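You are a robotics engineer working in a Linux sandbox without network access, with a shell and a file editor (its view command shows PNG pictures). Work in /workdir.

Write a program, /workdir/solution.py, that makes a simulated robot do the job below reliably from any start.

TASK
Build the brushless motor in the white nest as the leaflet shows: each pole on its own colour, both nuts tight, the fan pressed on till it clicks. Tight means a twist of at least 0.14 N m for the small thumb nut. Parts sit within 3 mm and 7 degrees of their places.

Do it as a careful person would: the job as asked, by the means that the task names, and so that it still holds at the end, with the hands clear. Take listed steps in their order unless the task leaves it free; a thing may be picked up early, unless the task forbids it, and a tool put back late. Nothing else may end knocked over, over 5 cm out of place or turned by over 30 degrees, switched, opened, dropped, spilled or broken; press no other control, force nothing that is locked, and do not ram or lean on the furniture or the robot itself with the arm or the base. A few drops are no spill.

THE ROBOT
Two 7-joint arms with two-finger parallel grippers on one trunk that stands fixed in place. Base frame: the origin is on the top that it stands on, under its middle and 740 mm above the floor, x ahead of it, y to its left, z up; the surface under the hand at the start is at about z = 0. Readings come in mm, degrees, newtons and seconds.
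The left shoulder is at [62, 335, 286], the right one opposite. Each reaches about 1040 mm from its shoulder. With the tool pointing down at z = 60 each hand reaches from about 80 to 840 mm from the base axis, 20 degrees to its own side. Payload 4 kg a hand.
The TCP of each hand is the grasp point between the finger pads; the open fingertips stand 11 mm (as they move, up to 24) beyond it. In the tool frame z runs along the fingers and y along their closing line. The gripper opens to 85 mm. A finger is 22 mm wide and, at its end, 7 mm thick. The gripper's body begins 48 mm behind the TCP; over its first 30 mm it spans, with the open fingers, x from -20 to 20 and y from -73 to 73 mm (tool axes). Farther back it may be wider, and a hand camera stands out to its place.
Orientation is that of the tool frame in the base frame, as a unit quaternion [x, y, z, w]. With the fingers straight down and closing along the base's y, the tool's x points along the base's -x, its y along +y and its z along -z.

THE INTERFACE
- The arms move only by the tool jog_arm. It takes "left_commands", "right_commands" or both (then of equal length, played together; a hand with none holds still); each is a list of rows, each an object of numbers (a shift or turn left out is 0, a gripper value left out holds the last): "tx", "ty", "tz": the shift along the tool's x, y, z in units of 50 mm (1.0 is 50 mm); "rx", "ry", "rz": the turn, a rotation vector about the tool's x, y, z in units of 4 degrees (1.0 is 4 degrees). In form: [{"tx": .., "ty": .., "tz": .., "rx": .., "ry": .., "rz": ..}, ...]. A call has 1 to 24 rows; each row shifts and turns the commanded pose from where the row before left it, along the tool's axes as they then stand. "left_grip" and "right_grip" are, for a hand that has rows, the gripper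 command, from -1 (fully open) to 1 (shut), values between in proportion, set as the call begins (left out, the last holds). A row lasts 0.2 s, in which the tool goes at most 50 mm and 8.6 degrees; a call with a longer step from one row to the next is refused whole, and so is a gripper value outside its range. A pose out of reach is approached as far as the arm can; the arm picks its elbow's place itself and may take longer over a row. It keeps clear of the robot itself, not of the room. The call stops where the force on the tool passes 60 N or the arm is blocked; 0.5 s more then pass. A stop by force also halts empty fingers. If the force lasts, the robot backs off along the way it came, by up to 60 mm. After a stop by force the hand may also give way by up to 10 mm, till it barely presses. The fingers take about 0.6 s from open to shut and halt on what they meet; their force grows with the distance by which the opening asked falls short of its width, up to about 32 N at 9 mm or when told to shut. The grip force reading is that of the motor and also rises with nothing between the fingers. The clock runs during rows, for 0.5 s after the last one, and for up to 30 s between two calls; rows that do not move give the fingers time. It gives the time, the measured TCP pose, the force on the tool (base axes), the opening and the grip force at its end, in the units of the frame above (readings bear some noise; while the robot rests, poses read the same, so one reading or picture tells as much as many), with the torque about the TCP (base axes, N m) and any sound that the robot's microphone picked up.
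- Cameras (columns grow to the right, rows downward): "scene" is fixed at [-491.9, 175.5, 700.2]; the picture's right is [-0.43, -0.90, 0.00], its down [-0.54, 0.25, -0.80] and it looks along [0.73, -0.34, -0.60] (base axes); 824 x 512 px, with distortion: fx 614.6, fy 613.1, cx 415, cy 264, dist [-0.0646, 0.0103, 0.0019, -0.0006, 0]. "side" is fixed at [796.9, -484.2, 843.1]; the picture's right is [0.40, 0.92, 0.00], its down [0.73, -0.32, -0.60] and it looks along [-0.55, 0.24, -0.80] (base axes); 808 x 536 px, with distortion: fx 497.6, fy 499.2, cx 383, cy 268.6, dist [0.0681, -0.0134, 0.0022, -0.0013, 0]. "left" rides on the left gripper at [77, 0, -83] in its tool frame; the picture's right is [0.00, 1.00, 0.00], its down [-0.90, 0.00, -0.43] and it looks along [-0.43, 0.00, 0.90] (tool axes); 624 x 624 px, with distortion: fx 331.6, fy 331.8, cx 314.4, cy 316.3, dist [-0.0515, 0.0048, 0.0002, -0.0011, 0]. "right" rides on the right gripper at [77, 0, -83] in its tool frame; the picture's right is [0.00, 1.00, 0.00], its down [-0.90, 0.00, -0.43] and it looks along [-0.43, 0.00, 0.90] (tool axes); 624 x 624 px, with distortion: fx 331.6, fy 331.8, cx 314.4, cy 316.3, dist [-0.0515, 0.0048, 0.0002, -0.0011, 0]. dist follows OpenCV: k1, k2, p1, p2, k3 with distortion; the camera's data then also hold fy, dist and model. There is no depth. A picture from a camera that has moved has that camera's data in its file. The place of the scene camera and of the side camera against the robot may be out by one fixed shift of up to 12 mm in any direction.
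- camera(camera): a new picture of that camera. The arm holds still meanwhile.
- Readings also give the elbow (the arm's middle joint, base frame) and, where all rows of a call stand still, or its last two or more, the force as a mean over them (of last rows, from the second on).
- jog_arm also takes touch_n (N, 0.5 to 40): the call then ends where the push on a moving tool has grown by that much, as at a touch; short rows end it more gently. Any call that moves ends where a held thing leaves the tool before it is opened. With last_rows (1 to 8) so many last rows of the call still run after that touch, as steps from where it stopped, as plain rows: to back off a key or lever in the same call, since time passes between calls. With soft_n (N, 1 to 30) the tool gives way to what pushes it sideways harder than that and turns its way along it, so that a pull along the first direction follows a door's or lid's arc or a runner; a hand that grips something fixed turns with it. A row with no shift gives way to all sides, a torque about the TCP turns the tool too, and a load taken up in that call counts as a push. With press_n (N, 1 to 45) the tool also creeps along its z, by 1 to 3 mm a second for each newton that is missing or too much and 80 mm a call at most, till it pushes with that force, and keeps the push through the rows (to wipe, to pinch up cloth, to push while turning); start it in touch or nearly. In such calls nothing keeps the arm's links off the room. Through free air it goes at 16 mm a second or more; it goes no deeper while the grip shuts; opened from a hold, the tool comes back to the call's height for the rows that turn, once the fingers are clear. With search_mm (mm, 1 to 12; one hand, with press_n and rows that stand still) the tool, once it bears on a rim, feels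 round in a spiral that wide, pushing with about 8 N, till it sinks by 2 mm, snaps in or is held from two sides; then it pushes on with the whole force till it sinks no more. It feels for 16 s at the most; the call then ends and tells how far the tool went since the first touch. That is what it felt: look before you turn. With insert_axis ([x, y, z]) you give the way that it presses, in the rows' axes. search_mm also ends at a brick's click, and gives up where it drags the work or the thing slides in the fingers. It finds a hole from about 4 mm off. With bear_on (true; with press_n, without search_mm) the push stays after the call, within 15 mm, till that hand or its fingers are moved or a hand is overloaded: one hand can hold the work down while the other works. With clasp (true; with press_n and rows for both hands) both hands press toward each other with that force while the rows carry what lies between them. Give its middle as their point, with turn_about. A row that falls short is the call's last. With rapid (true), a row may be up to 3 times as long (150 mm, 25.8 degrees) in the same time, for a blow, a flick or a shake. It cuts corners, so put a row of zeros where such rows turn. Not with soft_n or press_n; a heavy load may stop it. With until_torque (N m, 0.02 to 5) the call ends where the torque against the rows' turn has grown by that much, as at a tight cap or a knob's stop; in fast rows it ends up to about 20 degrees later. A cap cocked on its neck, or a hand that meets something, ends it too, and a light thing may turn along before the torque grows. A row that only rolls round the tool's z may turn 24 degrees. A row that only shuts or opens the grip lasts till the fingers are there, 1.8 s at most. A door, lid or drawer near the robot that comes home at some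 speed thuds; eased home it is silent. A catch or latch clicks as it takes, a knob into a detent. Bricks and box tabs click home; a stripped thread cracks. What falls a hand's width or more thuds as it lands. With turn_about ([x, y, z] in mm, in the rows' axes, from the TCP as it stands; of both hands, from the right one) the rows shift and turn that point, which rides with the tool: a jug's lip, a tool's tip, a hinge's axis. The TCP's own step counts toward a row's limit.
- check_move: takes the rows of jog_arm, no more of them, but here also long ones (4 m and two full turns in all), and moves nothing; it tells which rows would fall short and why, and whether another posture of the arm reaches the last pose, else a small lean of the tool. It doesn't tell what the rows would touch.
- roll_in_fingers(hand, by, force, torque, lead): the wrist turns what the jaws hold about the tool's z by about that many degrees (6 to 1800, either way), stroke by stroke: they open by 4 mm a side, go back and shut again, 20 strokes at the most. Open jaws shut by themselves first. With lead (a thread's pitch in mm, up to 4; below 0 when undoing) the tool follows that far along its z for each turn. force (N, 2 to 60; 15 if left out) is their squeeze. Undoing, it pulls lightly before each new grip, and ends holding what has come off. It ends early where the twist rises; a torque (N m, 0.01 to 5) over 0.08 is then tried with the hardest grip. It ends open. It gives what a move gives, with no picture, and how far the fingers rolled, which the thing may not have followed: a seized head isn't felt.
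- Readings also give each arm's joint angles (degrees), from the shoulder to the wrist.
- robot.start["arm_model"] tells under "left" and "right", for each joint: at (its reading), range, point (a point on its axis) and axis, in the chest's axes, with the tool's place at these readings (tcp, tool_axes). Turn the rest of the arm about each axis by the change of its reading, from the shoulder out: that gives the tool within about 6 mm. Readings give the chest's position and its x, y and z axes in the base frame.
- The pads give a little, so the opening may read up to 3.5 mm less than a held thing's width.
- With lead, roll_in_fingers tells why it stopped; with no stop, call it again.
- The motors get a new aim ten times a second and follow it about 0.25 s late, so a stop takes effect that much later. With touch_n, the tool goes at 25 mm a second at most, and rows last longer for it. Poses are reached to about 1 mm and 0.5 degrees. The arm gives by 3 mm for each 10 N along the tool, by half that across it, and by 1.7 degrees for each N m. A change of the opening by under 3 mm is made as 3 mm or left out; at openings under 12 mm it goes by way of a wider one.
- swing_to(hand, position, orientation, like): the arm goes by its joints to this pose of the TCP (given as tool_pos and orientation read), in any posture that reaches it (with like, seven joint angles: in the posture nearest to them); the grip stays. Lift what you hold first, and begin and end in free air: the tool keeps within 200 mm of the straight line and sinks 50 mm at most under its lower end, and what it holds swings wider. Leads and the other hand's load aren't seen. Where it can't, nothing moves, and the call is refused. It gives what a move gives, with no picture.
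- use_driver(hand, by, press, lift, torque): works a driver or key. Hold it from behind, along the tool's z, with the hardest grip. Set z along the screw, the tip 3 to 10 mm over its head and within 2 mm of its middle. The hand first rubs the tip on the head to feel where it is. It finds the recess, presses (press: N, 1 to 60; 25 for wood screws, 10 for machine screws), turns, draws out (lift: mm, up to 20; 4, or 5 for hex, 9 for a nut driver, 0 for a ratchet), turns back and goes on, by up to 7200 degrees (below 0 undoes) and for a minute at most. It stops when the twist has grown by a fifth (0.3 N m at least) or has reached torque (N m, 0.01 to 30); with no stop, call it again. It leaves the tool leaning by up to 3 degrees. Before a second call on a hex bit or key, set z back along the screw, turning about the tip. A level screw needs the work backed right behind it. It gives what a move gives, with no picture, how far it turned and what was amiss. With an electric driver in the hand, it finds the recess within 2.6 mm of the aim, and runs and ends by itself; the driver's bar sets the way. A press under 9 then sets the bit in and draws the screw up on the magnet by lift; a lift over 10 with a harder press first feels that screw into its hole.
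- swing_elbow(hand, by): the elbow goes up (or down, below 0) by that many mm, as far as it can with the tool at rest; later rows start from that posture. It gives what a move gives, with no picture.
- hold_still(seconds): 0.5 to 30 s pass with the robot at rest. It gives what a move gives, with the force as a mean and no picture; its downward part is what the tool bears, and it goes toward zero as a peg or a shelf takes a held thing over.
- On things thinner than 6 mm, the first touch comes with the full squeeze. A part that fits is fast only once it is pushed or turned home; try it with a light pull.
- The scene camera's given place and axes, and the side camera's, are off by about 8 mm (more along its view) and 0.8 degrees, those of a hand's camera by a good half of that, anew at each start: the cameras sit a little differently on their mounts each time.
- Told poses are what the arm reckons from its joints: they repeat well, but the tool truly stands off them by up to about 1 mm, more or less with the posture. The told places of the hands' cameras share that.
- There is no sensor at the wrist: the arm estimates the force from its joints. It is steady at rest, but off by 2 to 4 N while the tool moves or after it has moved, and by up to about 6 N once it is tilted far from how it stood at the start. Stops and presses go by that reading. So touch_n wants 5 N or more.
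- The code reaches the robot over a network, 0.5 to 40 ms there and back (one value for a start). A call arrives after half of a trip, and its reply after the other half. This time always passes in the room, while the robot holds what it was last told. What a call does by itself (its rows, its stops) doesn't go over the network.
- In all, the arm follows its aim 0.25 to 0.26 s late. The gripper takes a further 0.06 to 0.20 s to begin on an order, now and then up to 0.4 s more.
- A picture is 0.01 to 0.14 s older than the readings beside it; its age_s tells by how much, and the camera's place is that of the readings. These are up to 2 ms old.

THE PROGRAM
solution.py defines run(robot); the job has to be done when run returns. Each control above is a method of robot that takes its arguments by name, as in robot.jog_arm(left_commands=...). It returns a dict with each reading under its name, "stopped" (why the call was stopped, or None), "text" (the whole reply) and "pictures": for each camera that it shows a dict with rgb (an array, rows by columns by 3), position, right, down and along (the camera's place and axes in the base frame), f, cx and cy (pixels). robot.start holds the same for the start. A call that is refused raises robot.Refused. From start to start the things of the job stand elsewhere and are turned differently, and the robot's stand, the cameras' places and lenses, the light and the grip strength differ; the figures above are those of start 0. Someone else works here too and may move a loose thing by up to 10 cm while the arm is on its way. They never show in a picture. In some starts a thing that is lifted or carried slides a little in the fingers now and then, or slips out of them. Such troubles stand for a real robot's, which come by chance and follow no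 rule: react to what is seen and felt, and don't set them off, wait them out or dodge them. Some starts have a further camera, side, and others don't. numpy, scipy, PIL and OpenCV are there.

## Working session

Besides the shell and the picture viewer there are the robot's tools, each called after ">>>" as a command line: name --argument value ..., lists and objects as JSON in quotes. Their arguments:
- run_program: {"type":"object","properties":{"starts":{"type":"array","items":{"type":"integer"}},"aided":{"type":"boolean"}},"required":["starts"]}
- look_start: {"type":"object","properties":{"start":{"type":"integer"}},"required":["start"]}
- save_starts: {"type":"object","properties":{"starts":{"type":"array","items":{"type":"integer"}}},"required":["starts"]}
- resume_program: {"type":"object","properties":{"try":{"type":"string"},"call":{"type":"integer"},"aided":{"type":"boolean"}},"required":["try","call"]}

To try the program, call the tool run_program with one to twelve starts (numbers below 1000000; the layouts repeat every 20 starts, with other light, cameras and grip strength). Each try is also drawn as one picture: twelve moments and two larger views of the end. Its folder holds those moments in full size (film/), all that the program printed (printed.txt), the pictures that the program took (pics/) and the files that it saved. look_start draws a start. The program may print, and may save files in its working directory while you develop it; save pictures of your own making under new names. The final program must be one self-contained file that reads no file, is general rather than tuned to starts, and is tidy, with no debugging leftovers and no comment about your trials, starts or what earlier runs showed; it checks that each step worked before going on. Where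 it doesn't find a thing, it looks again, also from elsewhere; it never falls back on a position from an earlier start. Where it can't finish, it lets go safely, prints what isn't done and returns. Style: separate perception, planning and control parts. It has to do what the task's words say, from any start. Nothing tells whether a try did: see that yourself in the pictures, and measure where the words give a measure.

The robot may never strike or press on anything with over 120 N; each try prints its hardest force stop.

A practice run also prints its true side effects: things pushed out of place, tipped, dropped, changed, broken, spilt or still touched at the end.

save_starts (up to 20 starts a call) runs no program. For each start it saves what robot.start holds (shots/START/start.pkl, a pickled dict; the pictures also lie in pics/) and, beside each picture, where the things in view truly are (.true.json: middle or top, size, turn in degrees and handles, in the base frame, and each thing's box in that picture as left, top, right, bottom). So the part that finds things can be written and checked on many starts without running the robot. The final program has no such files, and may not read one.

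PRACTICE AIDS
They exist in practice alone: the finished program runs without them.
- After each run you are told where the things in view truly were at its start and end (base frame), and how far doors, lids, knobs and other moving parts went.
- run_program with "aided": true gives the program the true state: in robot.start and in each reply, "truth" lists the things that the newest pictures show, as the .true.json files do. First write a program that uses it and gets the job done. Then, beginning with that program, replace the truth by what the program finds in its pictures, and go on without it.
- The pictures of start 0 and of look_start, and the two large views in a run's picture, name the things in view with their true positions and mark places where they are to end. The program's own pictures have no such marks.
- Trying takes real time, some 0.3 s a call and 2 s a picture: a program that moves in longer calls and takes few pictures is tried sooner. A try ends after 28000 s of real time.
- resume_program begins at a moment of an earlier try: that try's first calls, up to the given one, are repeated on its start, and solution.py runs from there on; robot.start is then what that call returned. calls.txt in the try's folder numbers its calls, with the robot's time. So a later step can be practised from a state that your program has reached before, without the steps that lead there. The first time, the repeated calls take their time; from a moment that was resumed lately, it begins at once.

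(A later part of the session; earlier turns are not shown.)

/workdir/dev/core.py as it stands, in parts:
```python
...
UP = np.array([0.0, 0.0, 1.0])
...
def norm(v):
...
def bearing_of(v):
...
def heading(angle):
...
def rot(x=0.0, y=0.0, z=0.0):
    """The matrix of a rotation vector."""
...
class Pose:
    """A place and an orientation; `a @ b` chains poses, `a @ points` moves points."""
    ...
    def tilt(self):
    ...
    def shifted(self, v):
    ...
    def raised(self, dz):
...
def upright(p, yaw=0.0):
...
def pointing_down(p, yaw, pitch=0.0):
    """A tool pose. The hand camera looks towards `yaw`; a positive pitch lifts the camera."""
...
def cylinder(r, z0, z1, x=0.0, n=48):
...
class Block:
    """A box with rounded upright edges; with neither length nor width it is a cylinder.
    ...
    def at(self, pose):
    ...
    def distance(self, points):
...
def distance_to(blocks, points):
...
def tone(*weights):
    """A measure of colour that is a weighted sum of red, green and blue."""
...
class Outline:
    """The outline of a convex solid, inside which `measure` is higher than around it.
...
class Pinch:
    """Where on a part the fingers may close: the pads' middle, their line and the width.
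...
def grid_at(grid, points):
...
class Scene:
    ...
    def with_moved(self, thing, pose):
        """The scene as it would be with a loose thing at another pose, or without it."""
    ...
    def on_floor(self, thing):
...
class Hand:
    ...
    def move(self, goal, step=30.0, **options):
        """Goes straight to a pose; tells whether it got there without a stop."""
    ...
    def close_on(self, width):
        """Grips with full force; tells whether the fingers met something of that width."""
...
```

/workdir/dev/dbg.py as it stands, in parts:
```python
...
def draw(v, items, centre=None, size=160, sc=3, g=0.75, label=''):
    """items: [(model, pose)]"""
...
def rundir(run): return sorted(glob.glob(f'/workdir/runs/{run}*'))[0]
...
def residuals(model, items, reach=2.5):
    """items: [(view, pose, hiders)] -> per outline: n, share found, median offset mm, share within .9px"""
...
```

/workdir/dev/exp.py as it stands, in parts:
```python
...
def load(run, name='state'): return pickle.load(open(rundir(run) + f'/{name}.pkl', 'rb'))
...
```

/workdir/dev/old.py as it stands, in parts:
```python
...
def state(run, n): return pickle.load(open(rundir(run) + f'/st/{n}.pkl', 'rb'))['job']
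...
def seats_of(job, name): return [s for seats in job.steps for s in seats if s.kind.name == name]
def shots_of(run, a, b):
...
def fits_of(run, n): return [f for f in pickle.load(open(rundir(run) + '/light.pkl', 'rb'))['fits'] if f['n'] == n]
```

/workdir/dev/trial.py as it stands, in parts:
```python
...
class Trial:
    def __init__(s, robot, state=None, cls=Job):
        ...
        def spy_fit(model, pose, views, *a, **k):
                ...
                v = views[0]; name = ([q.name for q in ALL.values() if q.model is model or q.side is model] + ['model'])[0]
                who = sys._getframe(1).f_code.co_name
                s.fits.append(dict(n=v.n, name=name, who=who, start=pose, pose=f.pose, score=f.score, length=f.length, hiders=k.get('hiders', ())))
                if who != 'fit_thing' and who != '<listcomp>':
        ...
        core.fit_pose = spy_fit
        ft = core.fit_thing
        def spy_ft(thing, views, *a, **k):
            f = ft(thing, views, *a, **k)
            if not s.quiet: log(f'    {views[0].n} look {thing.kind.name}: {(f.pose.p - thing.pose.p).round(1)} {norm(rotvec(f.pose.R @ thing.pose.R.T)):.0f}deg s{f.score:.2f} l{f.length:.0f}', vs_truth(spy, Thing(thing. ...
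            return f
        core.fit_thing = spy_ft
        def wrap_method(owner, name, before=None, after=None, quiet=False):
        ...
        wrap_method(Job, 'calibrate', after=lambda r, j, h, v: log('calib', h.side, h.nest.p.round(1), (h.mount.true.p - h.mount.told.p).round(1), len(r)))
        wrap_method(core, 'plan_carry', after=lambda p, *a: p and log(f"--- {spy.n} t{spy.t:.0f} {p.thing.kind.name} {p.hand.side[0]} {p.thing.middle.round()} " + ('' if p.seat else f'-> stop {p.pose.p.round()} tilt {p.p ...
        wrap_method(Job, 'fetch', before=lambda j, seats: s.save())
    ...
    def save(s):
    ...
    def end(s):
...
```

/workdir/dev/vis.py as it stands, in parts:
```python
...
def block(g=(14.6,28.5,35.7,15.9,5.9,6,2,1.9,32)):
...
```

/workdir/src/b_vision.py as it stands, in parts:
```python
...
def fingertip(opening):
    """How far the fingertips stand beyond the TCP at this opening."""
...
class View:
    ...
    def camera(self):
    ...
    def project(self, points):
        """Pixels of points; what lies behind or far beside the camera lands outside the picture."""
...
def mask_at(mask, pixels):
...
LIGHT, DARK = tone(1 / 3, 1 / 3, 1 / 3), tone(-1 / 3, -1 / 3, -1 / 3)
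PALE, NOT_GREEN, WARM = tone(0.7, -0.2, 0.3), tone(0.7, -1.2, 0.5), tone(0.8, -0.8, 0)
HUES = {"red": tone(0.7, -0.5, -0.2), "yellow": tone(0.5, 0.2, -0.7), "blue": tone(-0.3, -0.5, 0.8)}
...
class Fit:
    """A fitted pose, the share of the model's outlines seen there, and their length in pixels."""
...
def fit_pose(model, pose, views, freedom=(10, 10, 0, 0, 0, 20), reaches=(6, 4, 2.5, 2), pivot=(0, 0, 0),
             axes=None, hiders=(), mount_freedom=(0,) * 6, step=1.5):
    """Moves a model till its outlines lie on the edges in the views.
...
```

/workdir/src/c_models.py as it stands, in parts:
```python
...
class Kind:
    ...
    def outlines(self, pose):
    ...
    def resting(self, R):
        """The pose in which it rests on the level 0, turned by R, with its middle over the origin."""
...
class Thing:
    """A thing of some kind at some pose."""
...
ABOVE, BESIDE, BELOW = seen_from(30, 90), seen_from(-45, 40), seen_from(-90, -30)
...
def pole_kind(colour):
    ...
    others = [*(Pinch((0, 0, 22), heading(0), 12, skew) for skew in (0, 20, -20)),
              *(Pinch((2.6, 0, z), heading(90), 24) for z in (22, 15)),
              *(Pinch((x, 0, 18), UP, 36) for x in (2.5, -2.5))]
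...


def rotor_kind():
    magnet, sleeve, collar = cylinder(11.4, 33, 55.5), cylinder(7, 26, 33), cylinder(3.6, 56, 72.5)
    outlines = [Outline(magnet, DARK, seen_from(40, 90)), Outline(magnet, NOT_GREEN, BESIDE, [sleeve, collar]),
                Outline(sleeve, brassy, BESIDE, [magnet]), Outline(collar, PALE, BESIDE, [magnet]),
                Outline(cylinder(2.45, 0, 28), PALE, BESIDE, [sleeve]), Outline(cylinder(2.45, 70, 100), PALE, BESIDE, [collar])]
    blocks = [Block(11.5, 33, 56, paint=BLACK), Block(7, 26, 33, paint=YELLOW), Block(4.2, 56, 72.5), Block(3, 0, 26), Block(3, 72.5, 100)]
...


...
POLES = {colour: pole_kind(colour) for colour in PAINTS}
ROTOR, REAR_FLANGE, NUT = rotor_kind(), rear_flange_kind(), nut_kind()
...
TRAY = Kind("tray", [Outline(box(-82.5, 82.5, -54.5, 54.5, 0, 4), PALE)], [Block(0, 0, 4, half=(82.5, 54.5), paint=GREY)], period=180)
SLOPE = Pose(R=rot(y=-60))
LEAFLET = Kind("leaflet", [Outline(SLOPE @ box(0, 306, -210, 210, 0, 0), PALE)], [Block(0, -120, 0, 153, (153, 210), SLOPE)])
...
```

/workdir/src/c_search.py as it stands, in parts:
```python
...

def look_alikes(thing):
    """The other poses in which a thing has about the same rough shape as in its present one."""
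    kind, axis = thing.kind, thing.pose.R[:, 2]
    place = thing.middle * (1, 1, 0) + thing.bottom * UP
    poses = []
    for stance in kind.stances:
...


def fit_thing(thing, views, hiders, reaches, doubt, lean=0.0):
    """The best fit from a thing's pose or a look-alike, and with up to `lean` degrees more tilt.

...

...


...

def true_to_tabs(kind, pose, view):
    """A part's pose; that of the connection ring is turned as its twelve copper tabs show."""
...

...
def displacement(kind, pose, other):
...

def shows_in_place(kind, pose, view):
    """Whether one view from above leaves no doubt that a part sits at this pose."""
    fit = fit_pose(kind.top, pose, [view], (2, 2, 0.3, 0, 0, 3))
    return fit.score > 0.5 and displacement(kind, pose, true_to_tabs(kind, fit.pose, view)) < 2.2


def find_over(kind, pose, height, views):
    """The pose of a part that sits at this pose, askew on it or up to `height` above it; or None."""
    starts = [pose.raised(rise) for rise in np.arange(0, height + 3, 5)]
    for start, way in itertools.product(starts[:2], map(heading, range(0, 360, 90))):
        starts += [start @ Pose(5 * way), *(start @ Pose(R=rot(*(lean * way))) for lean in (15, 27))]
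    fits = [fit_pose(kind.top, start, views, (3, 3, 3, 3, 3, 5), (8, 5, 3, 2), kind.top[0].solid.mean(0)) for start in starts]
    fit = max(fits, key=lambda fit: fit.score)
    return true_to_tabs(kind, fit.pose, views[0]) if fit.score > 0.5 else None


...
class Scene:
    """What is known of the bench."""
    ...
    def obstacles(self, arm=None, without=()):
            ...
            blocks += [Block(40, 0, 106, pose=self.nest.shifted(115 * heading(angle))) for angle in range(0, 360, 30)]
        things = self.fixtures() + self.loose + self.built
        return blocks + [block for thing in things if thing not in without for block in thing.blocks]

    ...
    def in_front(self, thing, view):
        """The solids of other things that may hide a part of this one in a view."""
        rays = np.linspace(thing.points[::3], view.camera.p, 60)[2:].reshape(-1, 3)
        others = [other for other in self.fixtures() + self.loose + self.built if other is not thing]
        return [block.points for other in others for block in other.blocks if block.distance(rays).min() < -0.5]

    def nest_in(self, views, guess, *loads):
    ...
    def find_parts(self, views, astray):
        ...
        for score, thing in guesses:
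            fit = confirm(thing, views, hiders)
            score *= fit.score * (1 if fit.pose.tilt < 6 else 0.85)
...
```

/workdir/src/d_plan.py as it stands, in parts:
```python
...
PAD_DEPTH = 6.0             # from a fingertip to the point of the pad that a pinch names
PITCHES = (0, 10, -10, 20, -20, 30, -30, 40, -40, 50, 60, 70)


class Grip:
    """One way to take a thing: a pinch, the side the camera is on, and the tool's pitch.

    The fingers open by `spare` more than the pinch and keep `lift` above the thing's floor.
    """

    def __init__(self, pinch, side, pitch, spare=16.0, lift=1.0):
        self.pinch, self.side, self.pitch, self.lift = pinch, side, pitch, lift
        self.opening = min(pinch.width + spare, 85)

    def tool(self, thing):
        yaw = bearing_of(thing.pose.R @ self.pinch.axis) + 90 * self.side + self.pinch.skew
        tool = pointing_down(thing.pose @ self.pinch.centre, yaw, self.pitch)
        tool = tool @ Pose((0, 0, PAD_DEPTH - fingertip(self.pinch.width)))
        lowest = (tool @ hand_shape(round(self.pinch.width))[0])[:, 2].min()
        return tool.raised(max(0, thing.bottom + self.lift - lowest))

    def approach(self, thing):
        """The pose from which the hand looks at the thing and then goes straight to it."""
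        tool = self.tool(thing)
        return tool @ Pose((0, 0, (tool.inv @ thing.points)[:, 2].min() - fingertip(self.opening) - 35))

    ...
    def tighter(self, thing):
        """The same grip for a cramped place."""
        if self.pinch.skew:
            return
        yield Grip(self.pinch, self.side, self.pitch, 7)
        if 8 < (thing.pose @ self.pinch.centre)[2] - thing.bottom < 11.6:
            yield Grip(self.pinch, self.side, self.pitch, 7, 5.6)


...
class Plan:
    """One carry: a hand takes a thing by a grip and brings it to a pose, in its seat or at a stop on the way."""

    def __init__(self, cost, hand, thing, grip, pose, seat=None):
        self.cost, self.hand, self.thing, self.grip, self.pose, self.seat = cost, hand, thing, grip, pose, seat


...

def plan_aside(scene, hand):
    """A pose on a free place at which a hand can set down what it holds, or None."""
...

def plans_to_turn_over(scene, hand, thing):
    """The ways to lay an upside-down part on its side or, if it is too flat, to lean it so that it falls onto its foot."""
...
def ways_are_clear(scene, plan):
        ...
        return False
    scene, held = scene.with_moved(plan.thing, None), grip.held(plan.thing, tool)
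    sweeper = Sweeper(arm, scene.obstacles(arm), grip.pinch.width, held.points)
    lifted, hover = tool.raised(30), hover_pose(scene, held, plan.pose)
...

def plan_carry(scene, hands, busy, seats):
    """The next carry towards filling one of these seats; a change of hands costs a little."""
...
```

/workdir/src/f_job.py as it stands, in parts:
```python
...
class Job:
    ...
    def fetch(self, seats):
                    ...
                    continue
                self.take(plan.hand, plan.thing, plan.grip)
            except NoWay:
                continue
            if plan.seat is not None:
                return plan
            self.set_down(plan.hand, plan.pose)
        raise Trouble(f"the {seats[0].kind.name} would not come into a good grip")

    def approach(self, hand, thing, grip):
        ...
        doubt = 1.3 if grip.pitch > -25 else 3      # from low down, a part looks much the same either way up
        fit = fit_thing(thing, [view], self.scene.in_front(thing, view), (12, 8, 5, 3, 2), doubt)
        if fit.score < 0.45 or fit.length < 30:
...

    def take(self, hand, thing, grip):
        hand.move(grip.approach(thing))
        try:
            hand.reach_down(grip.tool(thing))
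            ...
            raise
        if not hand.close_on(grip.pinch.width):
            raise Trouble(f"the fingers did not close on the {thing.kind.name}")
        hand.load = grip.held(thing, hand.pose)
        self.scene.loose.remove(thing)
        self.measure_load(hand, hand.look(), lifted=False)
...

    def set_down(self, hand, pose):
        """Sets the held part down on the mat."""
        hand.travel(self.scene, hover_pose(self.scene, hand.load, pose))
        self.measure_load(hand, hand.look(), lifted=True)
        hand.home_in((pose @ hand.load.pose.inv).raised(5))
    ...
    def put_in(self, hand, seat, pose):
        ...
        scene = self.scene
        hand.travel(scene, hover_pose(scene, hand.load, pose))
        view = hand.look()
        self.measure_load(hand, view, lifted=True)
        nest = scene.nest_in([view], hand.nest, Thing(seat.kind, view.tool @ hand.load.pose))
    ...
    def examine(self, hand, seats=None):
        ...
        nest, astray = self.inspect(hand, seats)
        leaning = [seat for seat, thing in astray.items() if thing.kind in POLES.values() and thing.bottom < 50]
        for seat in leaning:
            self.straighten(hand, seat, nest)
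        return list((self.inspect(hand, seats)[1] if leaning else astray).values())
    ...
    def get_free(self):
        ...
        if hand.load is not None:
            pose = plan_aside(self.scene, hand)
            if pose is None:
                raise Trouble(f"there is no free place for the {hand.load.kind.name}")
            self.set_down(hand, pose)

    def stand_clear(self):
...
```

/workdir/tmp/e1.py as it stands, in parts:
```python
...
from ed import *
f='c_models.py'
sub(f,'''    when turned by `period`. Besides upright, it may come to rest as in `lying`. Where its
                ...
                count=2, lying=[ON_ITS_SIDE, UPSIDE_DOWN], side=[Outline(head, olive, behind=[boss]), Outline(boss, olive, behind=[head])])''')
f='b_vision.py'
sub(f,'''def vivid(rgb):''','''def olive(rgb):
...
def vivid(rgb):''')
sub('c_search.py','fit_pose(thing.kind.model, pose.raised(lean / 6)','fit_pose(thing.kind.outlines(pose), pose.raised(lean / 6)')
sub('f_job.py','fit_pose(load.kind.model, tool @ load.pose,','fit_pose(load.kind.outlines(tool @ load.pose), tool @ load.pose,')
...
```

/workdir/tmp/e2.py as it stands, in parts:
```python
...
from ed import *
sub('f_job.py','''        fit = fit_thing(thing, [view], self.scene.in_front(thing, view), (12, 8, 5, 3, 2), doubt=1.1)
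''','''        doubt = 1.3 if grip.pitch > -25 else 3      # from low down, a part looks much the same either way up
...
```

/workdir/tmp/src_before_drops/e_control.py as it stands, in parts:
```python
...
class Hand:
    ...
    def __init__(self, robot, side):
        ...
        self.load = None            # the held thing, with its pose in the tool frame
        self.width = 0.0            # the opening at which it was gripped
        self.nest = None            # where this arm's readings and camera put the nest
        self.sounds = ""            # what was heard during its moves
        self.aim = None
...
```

```bash
cd /workdir; cat > tmp/w19.py <<'EOF'
import sys; sys.path.insert(0,'/workdir/tmp')
from why import *
from old import *
D=[]
for run,ns in (('040_start181',(312,319)),('040_start189',(340,391,398,403)),('040_start191',(560,567,572))):
    for n in ns:
        v=shots_of(run,n,n)[0]; f=fits_of(run,n)[0]; D.append((v,f['pose']))
magnet, sleeve, collar = cylinder(11.4, 33, 55.5), cylinder(7, 26, 33), cylinder(3.6, 56, 72.5)
ims=[draw(v,[([],p)],centre=p@(0,0,50),size=330,sc=1.2) for v,p in D]; save(ims,3)
for name,m in dict(PALE=PALE,NOT_GREEN=NOT_GREEN,DARK=DARK,dull=dull,red=tone(1,0,0),nb=tone(.5,-1,.5)).items():
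  for r,rc in((2.45,3.6),(2.9,4.2),(2.0,3)):
    M=[Outline(magnet,m,None,[sleeve,collar]),Outline(sleeve,m,None,[magnet]),Outline(cylinder(rc,56,72.5),m,None,[magnet]),Outline(cylinder(r,0,28),m,None,[sleeve]),Outline(cylinder(r,70,100),m,None,[collar])]
    print(name,r,residuals(M,D))
EOF
python3 tmp/w19.py
```

```text
PALE 2.45 0: n1084 f0.28 ok0.06 -0.51 | 1: n387 f0.43 ok0.09 -0.57 | 2: n311 f0.85 ok0.40 -0.35 | 3: n968 f0.84 ok0.57 -0.14 | 4: n290 f0.74 ok0.54 -0.11
PALE 2.9 0: n1084 f0.28 ok0.06 -0.51 | 1: n387 f0.43 ok0.09 -0.57 | 2: n320 f0.73 ok0.10 -0.80 | 3: n987 f0.79 ok0.09 -0.48 | 4: n296 f0.65 ok0.22 -0.54
PALE 2.0 0: n1084 f0.28 ok0.06 -0.51 | 1: n387 f0.43 ok0.09 -0.57 | 2: n305 f0.88 ok0.40 +0.05 | 3: n951 f0.85 ok0.32 +0.16 | 4: n287 f0.89 ok0.45 +0.21
NOT_GREEN 2.45 0: n1084 f0.42 ok0.32 -0.14 | 1: n387 f0.03 ok0.01 -0.35 | 2: n311 f0.71 ok0.30 -0.42 | 3: n968 f0.69 ok0.46 -0.08 | 4: n290 f0.83 ok0.39 -0.03
NOT_GREEN 2.9 0: n1084 f0.42 ok0.32 -0.14 | 1: n387 f0.03 ok0.01 -0.35 | 2: n320 f0.48 ok0.06 -0.79 | 3: n987 f0.62 ok0.12 -0.48 | 4: n296 f0.79 ok0.34 -0.42
NOT_GREEN 2.0 0: n1084 f0.42 ok0.32 -0.14 | 1: n387 f0.03 ok0.01 -0.35 | 2: n305 f0.70 ok0.42 +0.19 | 3: n951 f0.70 ok0.22 +0.34 | 4: n287 f0.93 ok0.39 +0.10
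DARK 2.45 0: n1084 f0.92 ok0.68 -0.09 | 1: n387 f0.66 ok0.42 +0.14 | 2: n311 f0.68 ok0.17 -0.50 | 3: n968 f0.77 ok0.13 -0.13 | 4: n290 f0.74 ok0.13 -0.49
DARK 2.9 0: n1084 f0.92 ok0.68 -0.09 | 1: n387 f0.66 ok0.42 +0.14 | 2: n320 f0.47 ok0.24 -0.18 | 3: n987 f0.66 ok0.35 +0.12 | 4: n296 f0.69 ok0.19 -0.24
DARK 2.0 0: n1084 f0.92 ok0.68 -0.09 | 1: n387 f0.66 ok0.42 +0.14 | 2: n305 f0.78 ok0.32 -0.38 | 3: n951 f0.82 ok0.29 -0.26 | 4: n287 f0.68 ok0.28 -0.34
dull 2.45 0: n1084 f0.49 ok0.35 -0.12 | 1: n387 f0.05 ok0.00 +0.70 | 2: n311 f0.69 ok0.34 -0.30 | 3: n968 f0.73 ok0.46 -0.02 | 4: n290 f0.83 ok0.41 -0.04
dull 2.9 0: n1084 f0.49 ok0.35 -0.12 | 1: n387 f0.05 ok0.00 +0.70 | 2: n320 f0.50 ok0.09 -0.76 | 3: n987 f0.66 ok0.18 -0.43 | 4: n296 f0.78 ok0.35 -0.41
dull 2.0 0: n1084 f0.49 ok0.35 -0.12 | 1: n387 f0.05 ok0.00 +0.70 | 2: n305 f0.68 ok0.36 +0.27 | 3: n951 f0.72 ok0.20 +0.38 | 4: n287 f0.91 ok0.42 +0.02
red 2.45 0: n1084 f0.30 ok0.06 -0.47 | 1: n387 f0.60 ok0.14 -0.54 | 2: n311 f0.86 ok0.41 -0.34 | 3: n968 f0.85 ok0.57 -0.13 | 4: n290 f0.74 ok0.54 -0.11
red 2.9 0: n1084 f0.30 ok0.06 -0.47 | 1: n387 f0.60 ok0.14 -0.54 | 2: n320 f0.74 ok0.10 -0.79 | 3: n987 f0.80 ok0.09 -0.48 | 4: n296 f0.65 ok0.22 -0.54
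red 2.0 0: n1084 f0.30 ok0.06 -0.47 | 1: n387 f0.60 ok0.14 -0.54 | 2: n305 f0.88 ok0.39 +0.05 | 3: n951 f0.86 ok0.32 +0.15 | 4: n287 f0.89 ok0.45 +0.21
nb 2.45 0: n1084 f0.24 ok0.18 -0.11 | 1: n387 f0.00 ok0.00 +0.00 | 2: n311 f0.68 ok0.28 -0.42 | 3: n968 f0.65 ok0.44 -0.08 | 4: n290 f0.83 ok0.40 -0.03
nb 2.9 0: n1084 f0.24 ok0.18 -0.11 | 1: n387 f0.00 ok0.00 +0.00 | 2: n320 f0.47 ok0.06 -0.80 | 3: n987 f0.59 ok0.10 -0.49 | 4: n296 f0.78 ok0.35 -0.41
nb 2.0 0: n1084 f0.24 ok0.18 -0.11 | 1: n387 f0.00 ok0.00 +0.00 | 2: n305 f0.68 ok0.41 +0.19 | 3: n951 f0.67 ok0.22 +0.33 | 4: n287 f0.92 ok0.36 +0.14
```

View /workdir/tmp/a.png

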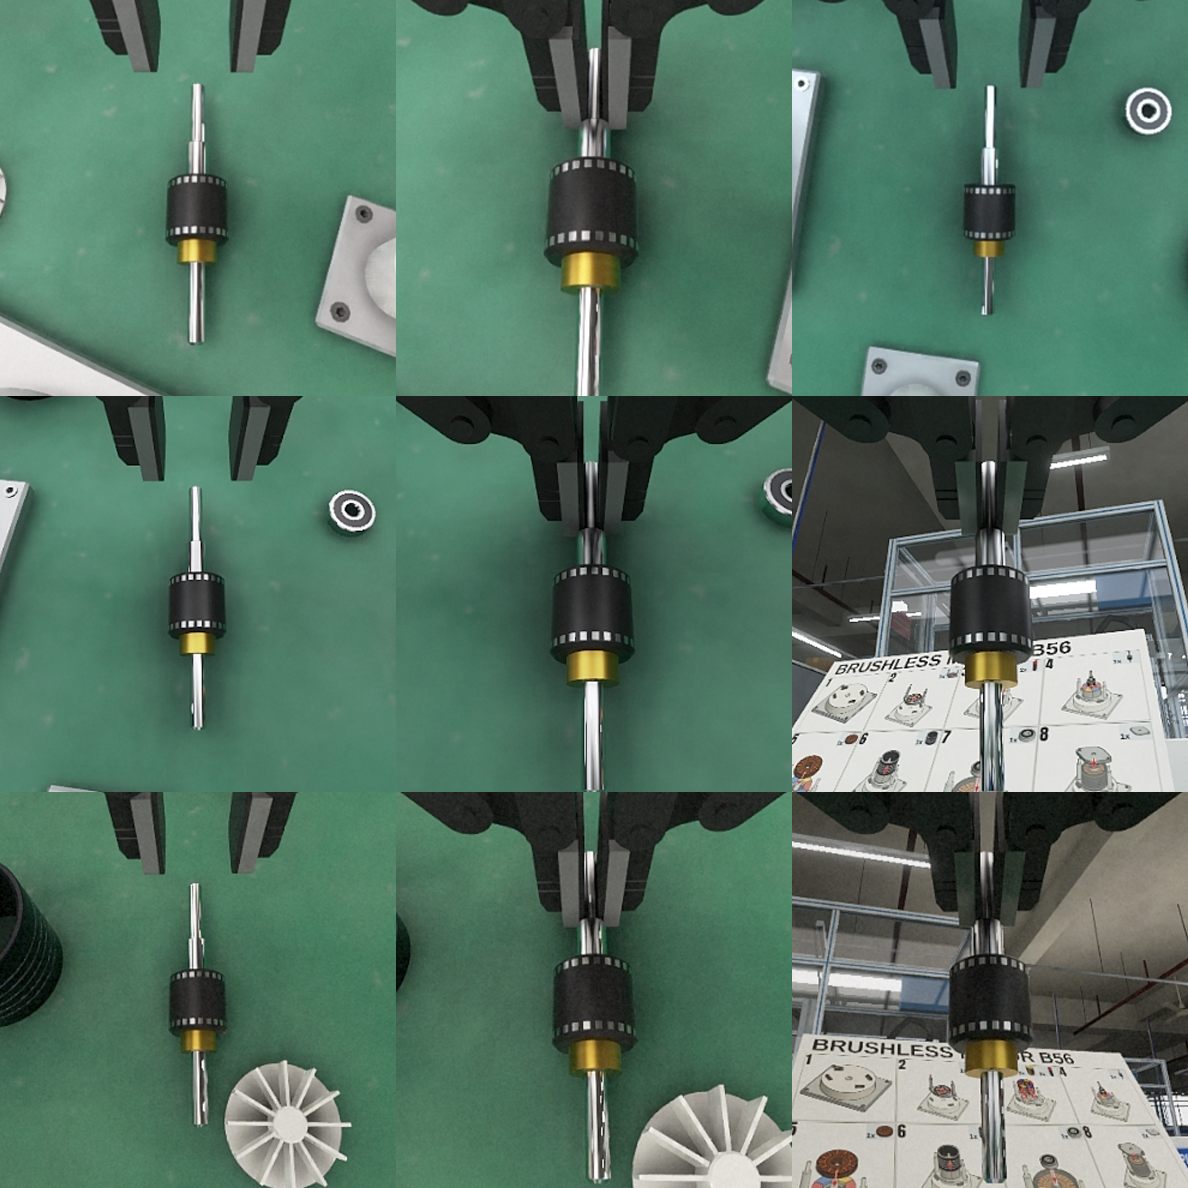

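```bash
cd /workdir; cp -r src tmp/src_040; cat > tmp/e3.py <<'EOF'
import sys; sys.path.insert(0,'/workdir/tmp')
from ed import *
f='c_models.py'
sub(f,'''for z in (22, 15)),''','''for z in (22, 27, 15)),''')
sub(f,'''cylinder(7, 26, 33), cylinder(3.6, 56, 72.5)''','''cylinder(7, 26, 33), cylinder(3.3, 56, 72.5)''')
sub(f,'''Outline(magnet, NOT_GREEN, BESIDE, [sleeve, collar])''','''Outline(magnet, DARK, BESIDE, [sleeve, collar])''')
sub(f,'''Outline(cylinder(2.45, 0, 28), PALE, BESIDE, [sleeve]), Outline(cylinder(2.45, 70, 100), PALE, BESIDE, [collar])]''',
 '''Outline(cylinder(2.35, 0, 28), PALE, BESIDE, [sleeve]), Outline(cylinder(2.35, 70, 100), PALE, BESIDE, [collar])]''')
sub(f,'''SLOPE = Pose(''','''TRAY_RIMS = [Block(0, 0, 9, half=(15, 8.5), pose=Pose((x, y, 0))) for x in (-51, 0, 51) for y in (-28.5, 28.5)]
SLOPE = Pose(''')
sub('b_vision.py','PALE, NOT_GREEN, WARM = tone(0.7, -0.2, 0.3), tone(0.7, -1.2, 0.5), tone(0.8, -0.8, 0)','PALE, WARM = tone(0.7, -0.2, 0.3), tone(0.8, -0.8, 0)')
f='c_search.py'
sub(f,'''def look_alikes(thing):
    """The other poses in which a thing has about the same rough shape as in its present one."""
    kind, axis = thing.kind, thing.pose.R[:, 2]
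    place = thing.middle * (1, 1, 0) + thing.bottom * UP
''','''def look_alikes(thing, floor):
    """The other poses on the floor in which a thing has about the same rough shape as in its present one."""
    kind, axis = thing.kind, thing.pose.R[:, 2]
    place = thing.middle * (1, 1, 0) + floor * UP
''')
between(f,'def fit_thing(','def true_to_tabs(','')
sub(f,'''def shows_in_place(kind, pose, view):
    """Whether one view from above leaves no doubt that a part sits at this pose."""
    fit = fit_pose(kind.top, pose, [view], (2, 2, 0.3, 0, 0, 3))
    return fit.score > 0.5 and displacement(kind, pose, true_to_tabs(kind, fit.pose, view)) < 2.2


def find_over(kind, pose, height, views):
    """The pose of a part that sits at this pose, askew on it or up to `height` above it; or None."""
    starts = [pose.raised(rise) for rise in np.arange(0, height + 3, 5)]
    for start, way in itertools.product(starts[:2], map(heading, range(0, 360, 90))):
        starts += [start @ Pose(5 * way), *(start @ Pose(R=rot(*(lean * way))) for lean in (15, 27))]
    fits = [fit_pose(kind.top, start, views, (3, 3, 3, 3, 3, 5), (8, 5, 3, 2), kind.top[0].solid.mean(0)) for start in starts]
    fit = max(fits, key=lambda fit: fit.score)
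    return true_to_tabs(kind, fit.pose, views[0]) if fit.score > 0.5 else None
''','''def fit_level(kind, pose, views):
    """The fit of a part's top outlines, given that it sits level and at about this pose."""
    return fit_pose(kind.top, pose, views, (2, 2, 0.3, 0, 0, 3))


def shows_in_place(kind, pose, view):
    """Whether one view from above leaves no doubt that a part sits at this pose."""
    fit = fit_level(kind, pose, [view])
    return fit.score > 0.5 and displacement(kind, pose, true_to_tabs(kind, fit.pose, view)) < 2.2


def find_over(kind, pose, height, views):
    """The pose of a part that sits at this pose, askew on it or up to `height` above it; or None."""
    fit = fit_level(kind, pose, views)
    if fit.score < 0.43:
        starts = [pose.raised(rise) for rise in np.arange(0, height + 3, 5)]
        for start, way in itertools.product(starts[:2], map(heading, range(0, 360, 90))):
            starts += [start @ Pose(5 * way), *(start @ Pose(R=rot(*(lean * way))) for lean in (15, 27))]
        pivot = kind.top[0].solid.mean(0)
        fits = [fit_pose(kind.top, start, views, (3, 3, 3, 3, 3, 5), (8, 5, 3, 2), pivot) for start in starts]
        fit = max(fits, key=lambda fit: fit.score)
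        if fit.score < 0.5:
            return None
    return true_to_tabs(kind, fit.pose, views[0])
''')
sub(f,'''        things = self.fixtures() + self.loose + self.built
        return blocks +''','''        if self.tray is not None:
            blocks += [rim.at(self.tray) for rim in TRAY_RIMS]
        things = self.fixtures() + self.loose + self.built
        return blocks +''')
sub(f,'''        rays = np.linspace(thing.points[::3], view.camera.p, 60)[2:].reshape(-1, 3)
        others = [other for other in self.fixtures() + self.loose + self.built if other is not thing]
        return [block.points for other in others for block in other.blocks if block.distance(rays).min() < -0.5]
''','''        blocks = [block for other in self.fixtures() + self.loose + self.built if other is not thing for block in other.blocks]
        points = thing.points[distance_to(blocks, thing.points) > 1]
        rays = np.linspace(points[::3], view.camera.p, 60)[2:].reshape(-1, 3)
        return [block.points for block in blocks if np.any(block.distance(rays) < -0.5)]

    def fit_thing(self, thing, views, hiders, reaches, doubt, lean=0.0):
        """The best fit from a thing's pose or a look-alike, and with up to `lean` degrees more tilt.

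        To count as turned over, it must fit better by the factor `doubt`.
        """
        def merit(fit):
            overturned = (fit.pose.tilt > 135) != (thing.pose.tilt > 135)
            return fit.score ** 2.5 * fit.length / (doubt if overturned else 1 if fit is fits[0] else 1.05)

        kind, freedom = thing.kind, (6, 6, 0.3 + lean / 3, lean, lean, 15)
        views = [view for view in views if mask_at(view.clear, view.project(thing.points)).any()]
        fits = [fit_pose(kind.outlines(pose), pose.raised(lean / 6), views, freedom, reaches, kind.height / 2 * UP, hiders=hiders)
                for pose in (thing.pose, *look_alikes(thing, self.floor(thing.middle))) if views]
        return max(fits, key=merit, default=Fit(thing.pose, 0.0, 0.0))

    def confirm(self, thing, views, hiders):
        """The fit for a thing that the colours suggest; it may lie further off, or lean on something."""
        fit = self.fit_thing(thing, views, hiders, (5, 3, 2, 2), doubt=2.5)
        if fit.score < 0.5 < (wider := self.fit_thing(thing, views, hiders, (18, 12, 8, 5, 3, 2), doubt=2.5)).score:
            fit = wider
        props = self.obstacles(without=[other for other in self.loose if other.kind is thing.kind])
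        if fit.score < 0.65 and distance_to(props, thing.points).min() < 12:
            leaning = self.fit_thing(thing, views, hiders, (10, 8, 5, 3, 2, 2), doubt=2.5, lean=15)
            points = leaning.pose @ thing.kind.points
            if leaning.score > max(fit.score + 0.15, 0.5) and points[:, 2].min() > -3 and distance_to(props, points).min() < 5:
                return leaning
        return fit
''')
sub(f,'fit = confirm(thing, views, hiders)','fit = self.confirm(thing, views, hiders)')
f='d_plan.py'
between(f,'class Grip:','    def approach(self, thing):','''class Grip:
    """One way to take a thing: a pinch, the side the camera is on, and the tool's pitch.

    The fingers open by `spare` more than the pinch, and keep above the thing's floor and above `level`.
    """

    def __init__(self, pinch, side, pitch, spare=16.0, level=1.0):
        self.pinch, self.side, self.pitch, self.level = pinch, side, pitch, level
        self.opening = min(pinch.width + spare, 85)

    def contact(self, thing):
        """The middle of the pinch, at the height of its lower end."""
        return thing.pose @ self.pinch.centre - abs(thing.pose.R[2] @ self.pinch.axis) * self.pinch.width / 2 * UP

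    def tool(self, thing):
        yaw = bearing_of(thing.pose.R @ self.pinch.axis) + 90 * self.side + self.pinch.skew
        tool = pointing_down(self.contact(thing), yaw, self.pitch) @ Pose((0, 0, PAD_DEPTH - fingertip(self.pinch.width)))
        lowest = (tool @ hand_shape(round(self.pinch.width))[0])[:, 2].min()
        return tool.raised(max(0, thing.bottom + 1 - lowest, self.level - lowest))

''')
sub(f,'''        """The same grip for a cramped place."""
        if self.pinch.skew:
            return
        yield Grip(self.pinch, self.side, self.pitch, 7)
        if 8 < (thing.pose @ self.pinch.centre)[2] - thing.bottom < 11.6:
            yield Grip(self.pinch, self.side, self.pitch, 7, 5.6)
''','''        """The same grip for a cramped place: less open, and then above the tray or the plate of the nest."""
        for level in () if self.pinch.skew else (1.0, 5.6, 10.6):
            if level == 1 or 2 < self.contact(thing)[2] - level < PAD_DEPTH + 4:
                yield Grip(self.pinch, self.side, self.pitch, 7, level)
''')
between(f,'def plan_aside(','def plans_to_turn_over(','''def places_aside(scene, hand):
    """The poses on free places at which a hand's load would rest as it did before."""
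    thing = Thing(hand.load.kind, hand.pose @ hand.load.pose)
    return [upright(place, yaw) @ hand.stance for place, _ in free_places(scene, hand.arm, thing) for yaw in range(0, 360, 30)]


def easiest_end(scene, hand, poses):
    """Of these poses the one to which a hand brings its load most easily, or None."""
    ends = [(end[0] + swing_time(hand.joints, end[1]), pose) for pose in poses
            if (end := put_cost(scene, hand.arm, hand.load, pose, hand.opening + 8, least_gap=0.5))]
    return min(ends, key=lambda end: end[0], default=(0, None))[1]


''')
f='e_control.py'
sub(f,'''        self.width = 0.0            # the opening at which it was gripped
''','''        self.width = 0.0            # the opening at which it was gripped
        self.stance = None          # how it rested before
''')
f='f_job.py'
sub(f,'fit = fit_thing(thing, [view]','fit = self.scene.fit_thing(thing, [view]')
sub(f,'''        hand.load = grip.held(thing, hand.pose)
''','''        hand.load, hand.stance = grip.held(thing, hand.pose), thing.kind.resting(thing.pose.R)
''')
sub(f,'''    def set_down(self, hand, pose):
        """Sets the held part down on the mat."""
        hand.travel(self.scene, hover_pose(self.scene, hand.load, pose))
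''','''    def carry(self, hand, pose, others):
        """Brings the held part over a pose or, where no way leads there, over one of the others; gives that pose."""
        for _ in range(6):
            if pose := pose or easiest_end(self.scene, hand, others):
                with contextlib.suppress(NoWay):
                    hand.travel(self.scene, hover_pose(self.scene, hand.load, pose))
                    return pose
            pose = None
        raise Trouble(f"no way was found for the {hand.load.kind.name}")

    def set_down(self, hand, pose=None):
        """Sets the held part down on the mat, at this pose or any free one."""
        pose = self.carry(hand, pose, places_aside(self.scene, hand))
''')
sub(f,'''        hand.travel(scene, hover_pose(scene, hand.load, pose))
        view = hand.look()
''','''        pose = self.carry(hand, pose, seat.poses(scene.nest))
        view = hand.look()
''')
sub(f,'''            pose = plan_aside(self.scene, hand)
            if pose is None:
                raise Trouble(f"there is no free place for the {hand.load.kind.name}")
            self.set_down(hand, pose)
''','''            self.set_down(hand)
''')
sub(f,'''        leaning = [seat for seat, thing in astray.items() if thing.kind in POLES.values() and thing.bottom < 50]
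''','''        leaning = [seat for seat, thing in astray.items() if thing.kind in POLES.values() and thing.bottom < 50
                   and all(other.kind is not ROTOR for other in self.scene.built)]
''')
EOF
cat tmp/ed.py; python3 tmp/e3.py && python3 dev/build.py && python3 - <<'EOF'
s=open('/workdir/dev/trial.py').read()
s=s.replace("ft = core.fit_thing","ft = Scene.fit_thing").replace("def spy_ft(thing, views, *a, **k):\n            f = ft(thing,","def spy_ft(sc, thing, views, *a, **k):\n            f = ft(sc, thing,").replace("core.fit_thing = spy_ft","Scene.fit_thing = spy_ft")
s=s.replace("who = sys._getframe(1).f_code.co_name","who = sys._getframe(1).f_code.co_name\n                if who == 'fit_level': return f")
open('/workdir/dev/trial.py','w').write(s)
EOF
grep -n "NOT_GREEN" src/*.py; python3 - <<'EOF'
import sys; sys.path.insert(0,'/workdir/tmp')
from why import *
from old import *
job=state('040_start183',211); sc=job.scene; seat=[s for s in seats_of(job,'red pole') if s not in job.done]
for _ in range(4):
    t0=time.time(); p=plan_carry(sc,job.hands,job.busy,seat)
    print(p.hand.side,p.grip.pinch.width,p.grip.pinch.centre,p.grip.pitch,p.grip.opening,p.grip.level,p.pose.p,p.pose.tilt,time.time()-t0)
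    if p.seat: break
    p.thing.pose=p.pose
for run,ns in (('040_start193',(307,355)),('040_start181',(312,)),('040_start189',(340,391)),('040_start191',(560,))):
    for n in ns:
        job=state(run,max(k for k in (int(f[:-4]) for f in os.listdir(rundir(run)+'/st')) if k<n)); th=next(t for t in job.scene.loose if t.kind is ROTOR); v=shots_of(run,n,n)[0]
        f=job.scene.fit_thing(th,[v],job.scene.in_front(th,v),(12,8,5,3,2),1.3); t=[t for t in v.truth if 'rotor' in t['name']][0]
        print(run,n,f'{f.score:.2f} {f.length:.0f}',t['centre']-Thing(ROTOR,f.pose).middle)
EOF
```

```text
def sub(path, old, new):
    path='/workdir/src/'+path; s=open(path).read(); assert s.count(old)==1,(path,old[:70],s.count(old))
    open(path,'w').write(s.replace(old,new))
def between(path, a, b, new):
    path='/workdir/src/'+path; s=open(path).read(); i=s.index(a); j=s.index(b,i) if b else len(s)
    open(path,'w').write(s[:i]+new+s[j:])
left 24 [ 2.6  0.  27. ] -20 40.0 1.0 [ 146.32 -102.53   11.99] 97.3014650576917 11.602390050888062
left 24 [ 2.6  0.  15. ] -30 40.0 1.0 [ 150. -120.    0.] 0.0 1.9438796043395996
left 12 [ 0.  0. 32.] 0 28.0 1.0 [289.49  66.56  40.  ] 1.2074182697257333e-06 1.1370654106140137
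040_start193 307 0.88 134 [ 0.24  1.14 -0.04]
040_start193 355 0.93 132 [-1.38  0.52  0.18]
040_start181 312 0.83 512 [ 0.23 -0.92 -0.22]
040_start189 340 0.53 459 [ 0.72 -0.13 -0.06]
040_start189 391 0.61 476 [ 0.67 -0.48 -0.  ]
040_start191 560 0.76 482 [-0.49 -0.49 -0.16]
```

```bash
cd /workdir; cat > tmp/e4.py <<'EOF'
import sys; sys.path.insert(0,'/workdir/tmp')
from ed import *
f='d_plan.py'
sub(f,'''        for level in () if self.pinch.skew else (1.0, 5.6, 10.6):
''','''        for level in LEVELS if self.pinch.width and not self.pinch.skew else ():
''')
sub(f,'''PITCHES = (''','''LEVELS = (1.0, 5.6, 10.6)   # heights at which the fingertips clear the mat, the tray and the nest's plate
PITCHES = (''')
sub(f,'''less open, and then above the tray or the plate of the nest."""''','''less open, and then less deep."""''')
sub(f,'''    scene, held = scene.with_moved(plan.thing, None), grip.held(plan.thing, tool)
''','''    if plan.pushes:
        return True
    scene, held = scene.with_moved(plan.thing, None), grip.held(plan.thing, tool)
''')
sub(f,'''    """One carry: a hand takes a thing by a grip and brings it to a pose, in its seat or at a stop on the way."""

    def __init__(self, cost, hand, thing, grip, pose, seat=None):
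        self.cost, self.hand, self.thing, self.grip, self.pose, self.seat = cost, hand, thing, grip, pose, seat
''','''    """A hand takes a thing by a grip, or pushes it, and brings it to a pose: its seat or a stop on the way."""

    def __init__(self, cost, hand, thing, grip, pose, seat=None):
        self.cost, self.hand, self.thing, self.grip, self.pose, self.seat = cost, hand, thing, grip, pose, seat
        self.pushes = grip.opening == 0
''')
between(f,'def plan_carry(',None,'''def plans_to_push(scene, hands, thing):
    """The ways to push a thing into the open with the back of the shut fingers."""
    offsets = (thing.points - thing.middle) * (1, 1, 0)
    for hand, angle, length in itertools.product(hands, range(0, 360, 20), (40, 70, 100)):
        way, sweeper = heading(angle), Sweeper(hand.arm, scene.obstacles(hand.arm, without=[thing]), 0)
        gaps = [sweeper.gap(thing.points + shift * way) for shift in range(0, length + 1, 10)]
        if gaps[-1] < 20 or min(gaps) < min(gaps[0], 2) - 1 or not grid_at(scene.bare, thing.middle + (length + 30) * way):
            continue
        behind = thing.middle * (1, 1, 0) + ((offsets @ way).min() - 16) * way
        ahead = thing.points[(np.abs(offsets @ heading(angle + 90)) < 11) & (offsets @ way < 0), 2]
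        for level, side in itertools.product([level + 1 for level in LEVELS if np.any(ahead > level + 4)], (1, -1)):
            grip = Grip(Pinch(thing.pose.inv @ (behind + (level + PAD_DEPTH) * UP), way @ thing.pose.R, 0), side, 0, 0)
            start, rated = grip.tool(thing), rate_grip(scene, hand.arm, thing, grip)
            end = start.shifted(length * way)
            if rated and hand.arm.can_use(hand.arm.posture_near(end, rated[1])) and sweeper.along_line(start, end) >= 1.5:
                yield Plan(rated[0] + length / 4 + level - min(gaps[-1], 40) / 4, hand, thing, grip, thing.pose.shifted(length * way))


def plan_carry(scene, hands, busy, seats):
    """The next carry towards filling one of these seats; a change of hands costs a little."""
    wanted = [(thing, seat) for seat in seats for thing in scene.loose if thing.kind is seat.kind]
    means = [*(functools.partial(plans_by_stops, scene, hands, stops=stops) for stops in (0, 1, 2)),
             lambda thing, _: plans_to_make_room(scene, hands, thing), lambda thing, _: plans_to_push(scene, hands, thing)]
    for plans_for in means:
        for _ in range(12):
            plans = [plan for thing, seat in wanted for plan in plans_for(thing, seat)]
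            if not plans:
                break
            plan = min(plans, key=lambda plan: plan.cost + 8 * (plan.hand is not busy))
            if ways_are_clear(scene, plan):
                return plan
    return None


''')
f='f_job.py'
sub(f,'''                self.take(plan.hand, plan.thing, plan.grip)
            except NoWay:
                continue
            if plan.seat is not None:
                return plan
            self.set_down(plan.hand, plan.pose)
''','''                self.reach(plan.hand, plan.thing, plan.grip)
            except NoWay:
                continue
            if plan.pushes:
                self.push(plan.hand, plan.thing, plan.pose)
                continue
            self.take(plan.hand, plan.thing, plan.grip)
            if plan.seat is not None:
                return plan
            self.set_down(plan.hand, plan.pose)
''')
sub(f,'''    def take(self, hand, thing, grip):
        hand.move(grip.approach(thing))
''','''    def reach(self, hand, thing, grip):
        hand.move(grip.approach(thing))
''')
sub(f,'''            raise
        if not hand.close_on(''','''            raise

    def push(self, hand, thing, pose):
        """Slides a thing over the mat to about this pose."""
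        start, shift = hand.pose, (pose.p - thing.pose.p) * (1, 1, 0)
        hand.move(hand.aim.shifted(shift), 5, touch_n=10)
        thing.pose = self.scene.on_floor(Thing(thing.kind, thing.pose.shifted(0.95 * (hand.pose.p - start.p)))).pose
        hand.move(hand.pose.shifted(-4 * shift / norm(shift)))
        hand.move(hand.aim.raised(thing.points[:, 2].max() + 15), 15)

    def take(self, hand, thing, grip):
        if not hand.close_on(''')
EOF
python3 tmp/e4.py && python3 dev/build.py && sed -i 's/+ f"pitch {p.grip.pitch} w{p.grip.pinch.width}/+ f"pitch {p.grip.pitch} lev{p.grip.level:.0f} w{p.grip.pinch.width}/' dev/trial.py && python3 - <<'EOF'
import sys; sys.path.insert(0,'/workdir/tmp')
from why import *
from old import *
for run,n,name in (('040_start184',940,'rear flange'),('040_start184',998,'rear flange'),('040_start184',1091,'rear flange'),('040_start183',211,'red pole'),('040_start191',470,'connection ring')):
    job=state(run,max(k for k in (int(f[:-4]) for f in os.listdir(rundir(run)+'/st')) if k<=n)); sc=job.scene; job.forget_shunned(); seat=[s for s in seats_of(job,name) if s not in job.done]
    th=next(t for t in sc.loose if t.kind.name==name); t0=time.time()
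    P=sorted(plans_to_push(sc,job.hands,th),key=lambda p:p.cost); print(run,th.middle,th.pose.tilt,len(P),[(p.hand.side[0],round(p.cost),(p.pose.p-th.pose.p).round().tolist(),round(p.grip.contact(th)[2]-6)) for p in P[:3]],f'{time.time()-t0:.0f}s')
    t0=time.time(); p=plan_carry(sc,job.hands,job.busy,seat)
    print('  ',p and (p.hand.side,p.thing.kind.name,p.grip.pinch.width,p.grip.pitch,p.grip.opening,p.grip.level,p.pose.p,p.pose.tilt),f'{time.time()-t0:.0f}s')
EOF
```

```text
040_start184 [298.41 -57.95  10.3 ] 10.893111313293904 0 [] 1s
   ('right', 'rear flange', 56, 0, 63, 5.6, array([270., 260.,   0.]), 0.0) 9s
040_start184 [292.87 -42.5    4.62] 0.0 0 [] 1s
   None 6s
040_start184 [292.48 -43.43   5.94] 0.0 0 [] 1s
   ('left', 'rear flange', 56, -40, 63, 5.6, array([ 150., -180.,    0.]), 0.0) 6s
040_start183 [ 255.55 -161.33    7.28] 97.3014650576917 25 [('l', 29, [-40.0, 0.0, 0.0], 12), ('l', 30, [-38.0, -14.0, 0.0], 12), ('l', 32, [-40.0, 0.0, 0.0], 12)] 3s
   ('left', 'red pole', 24, -20, 40.0, 1.0, array([ 146.32, -102.53,   11.99]), 97.3014650576917) 12s
040_start191 [317.6  127.82   5.73] 0.0 0 [] 1s
   ('right', 'connection ring', 48, 0, 64.0, 1.0, array([299.94,  50.03,  72.  ]), 1.2074182697257333e-06) 5s
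```

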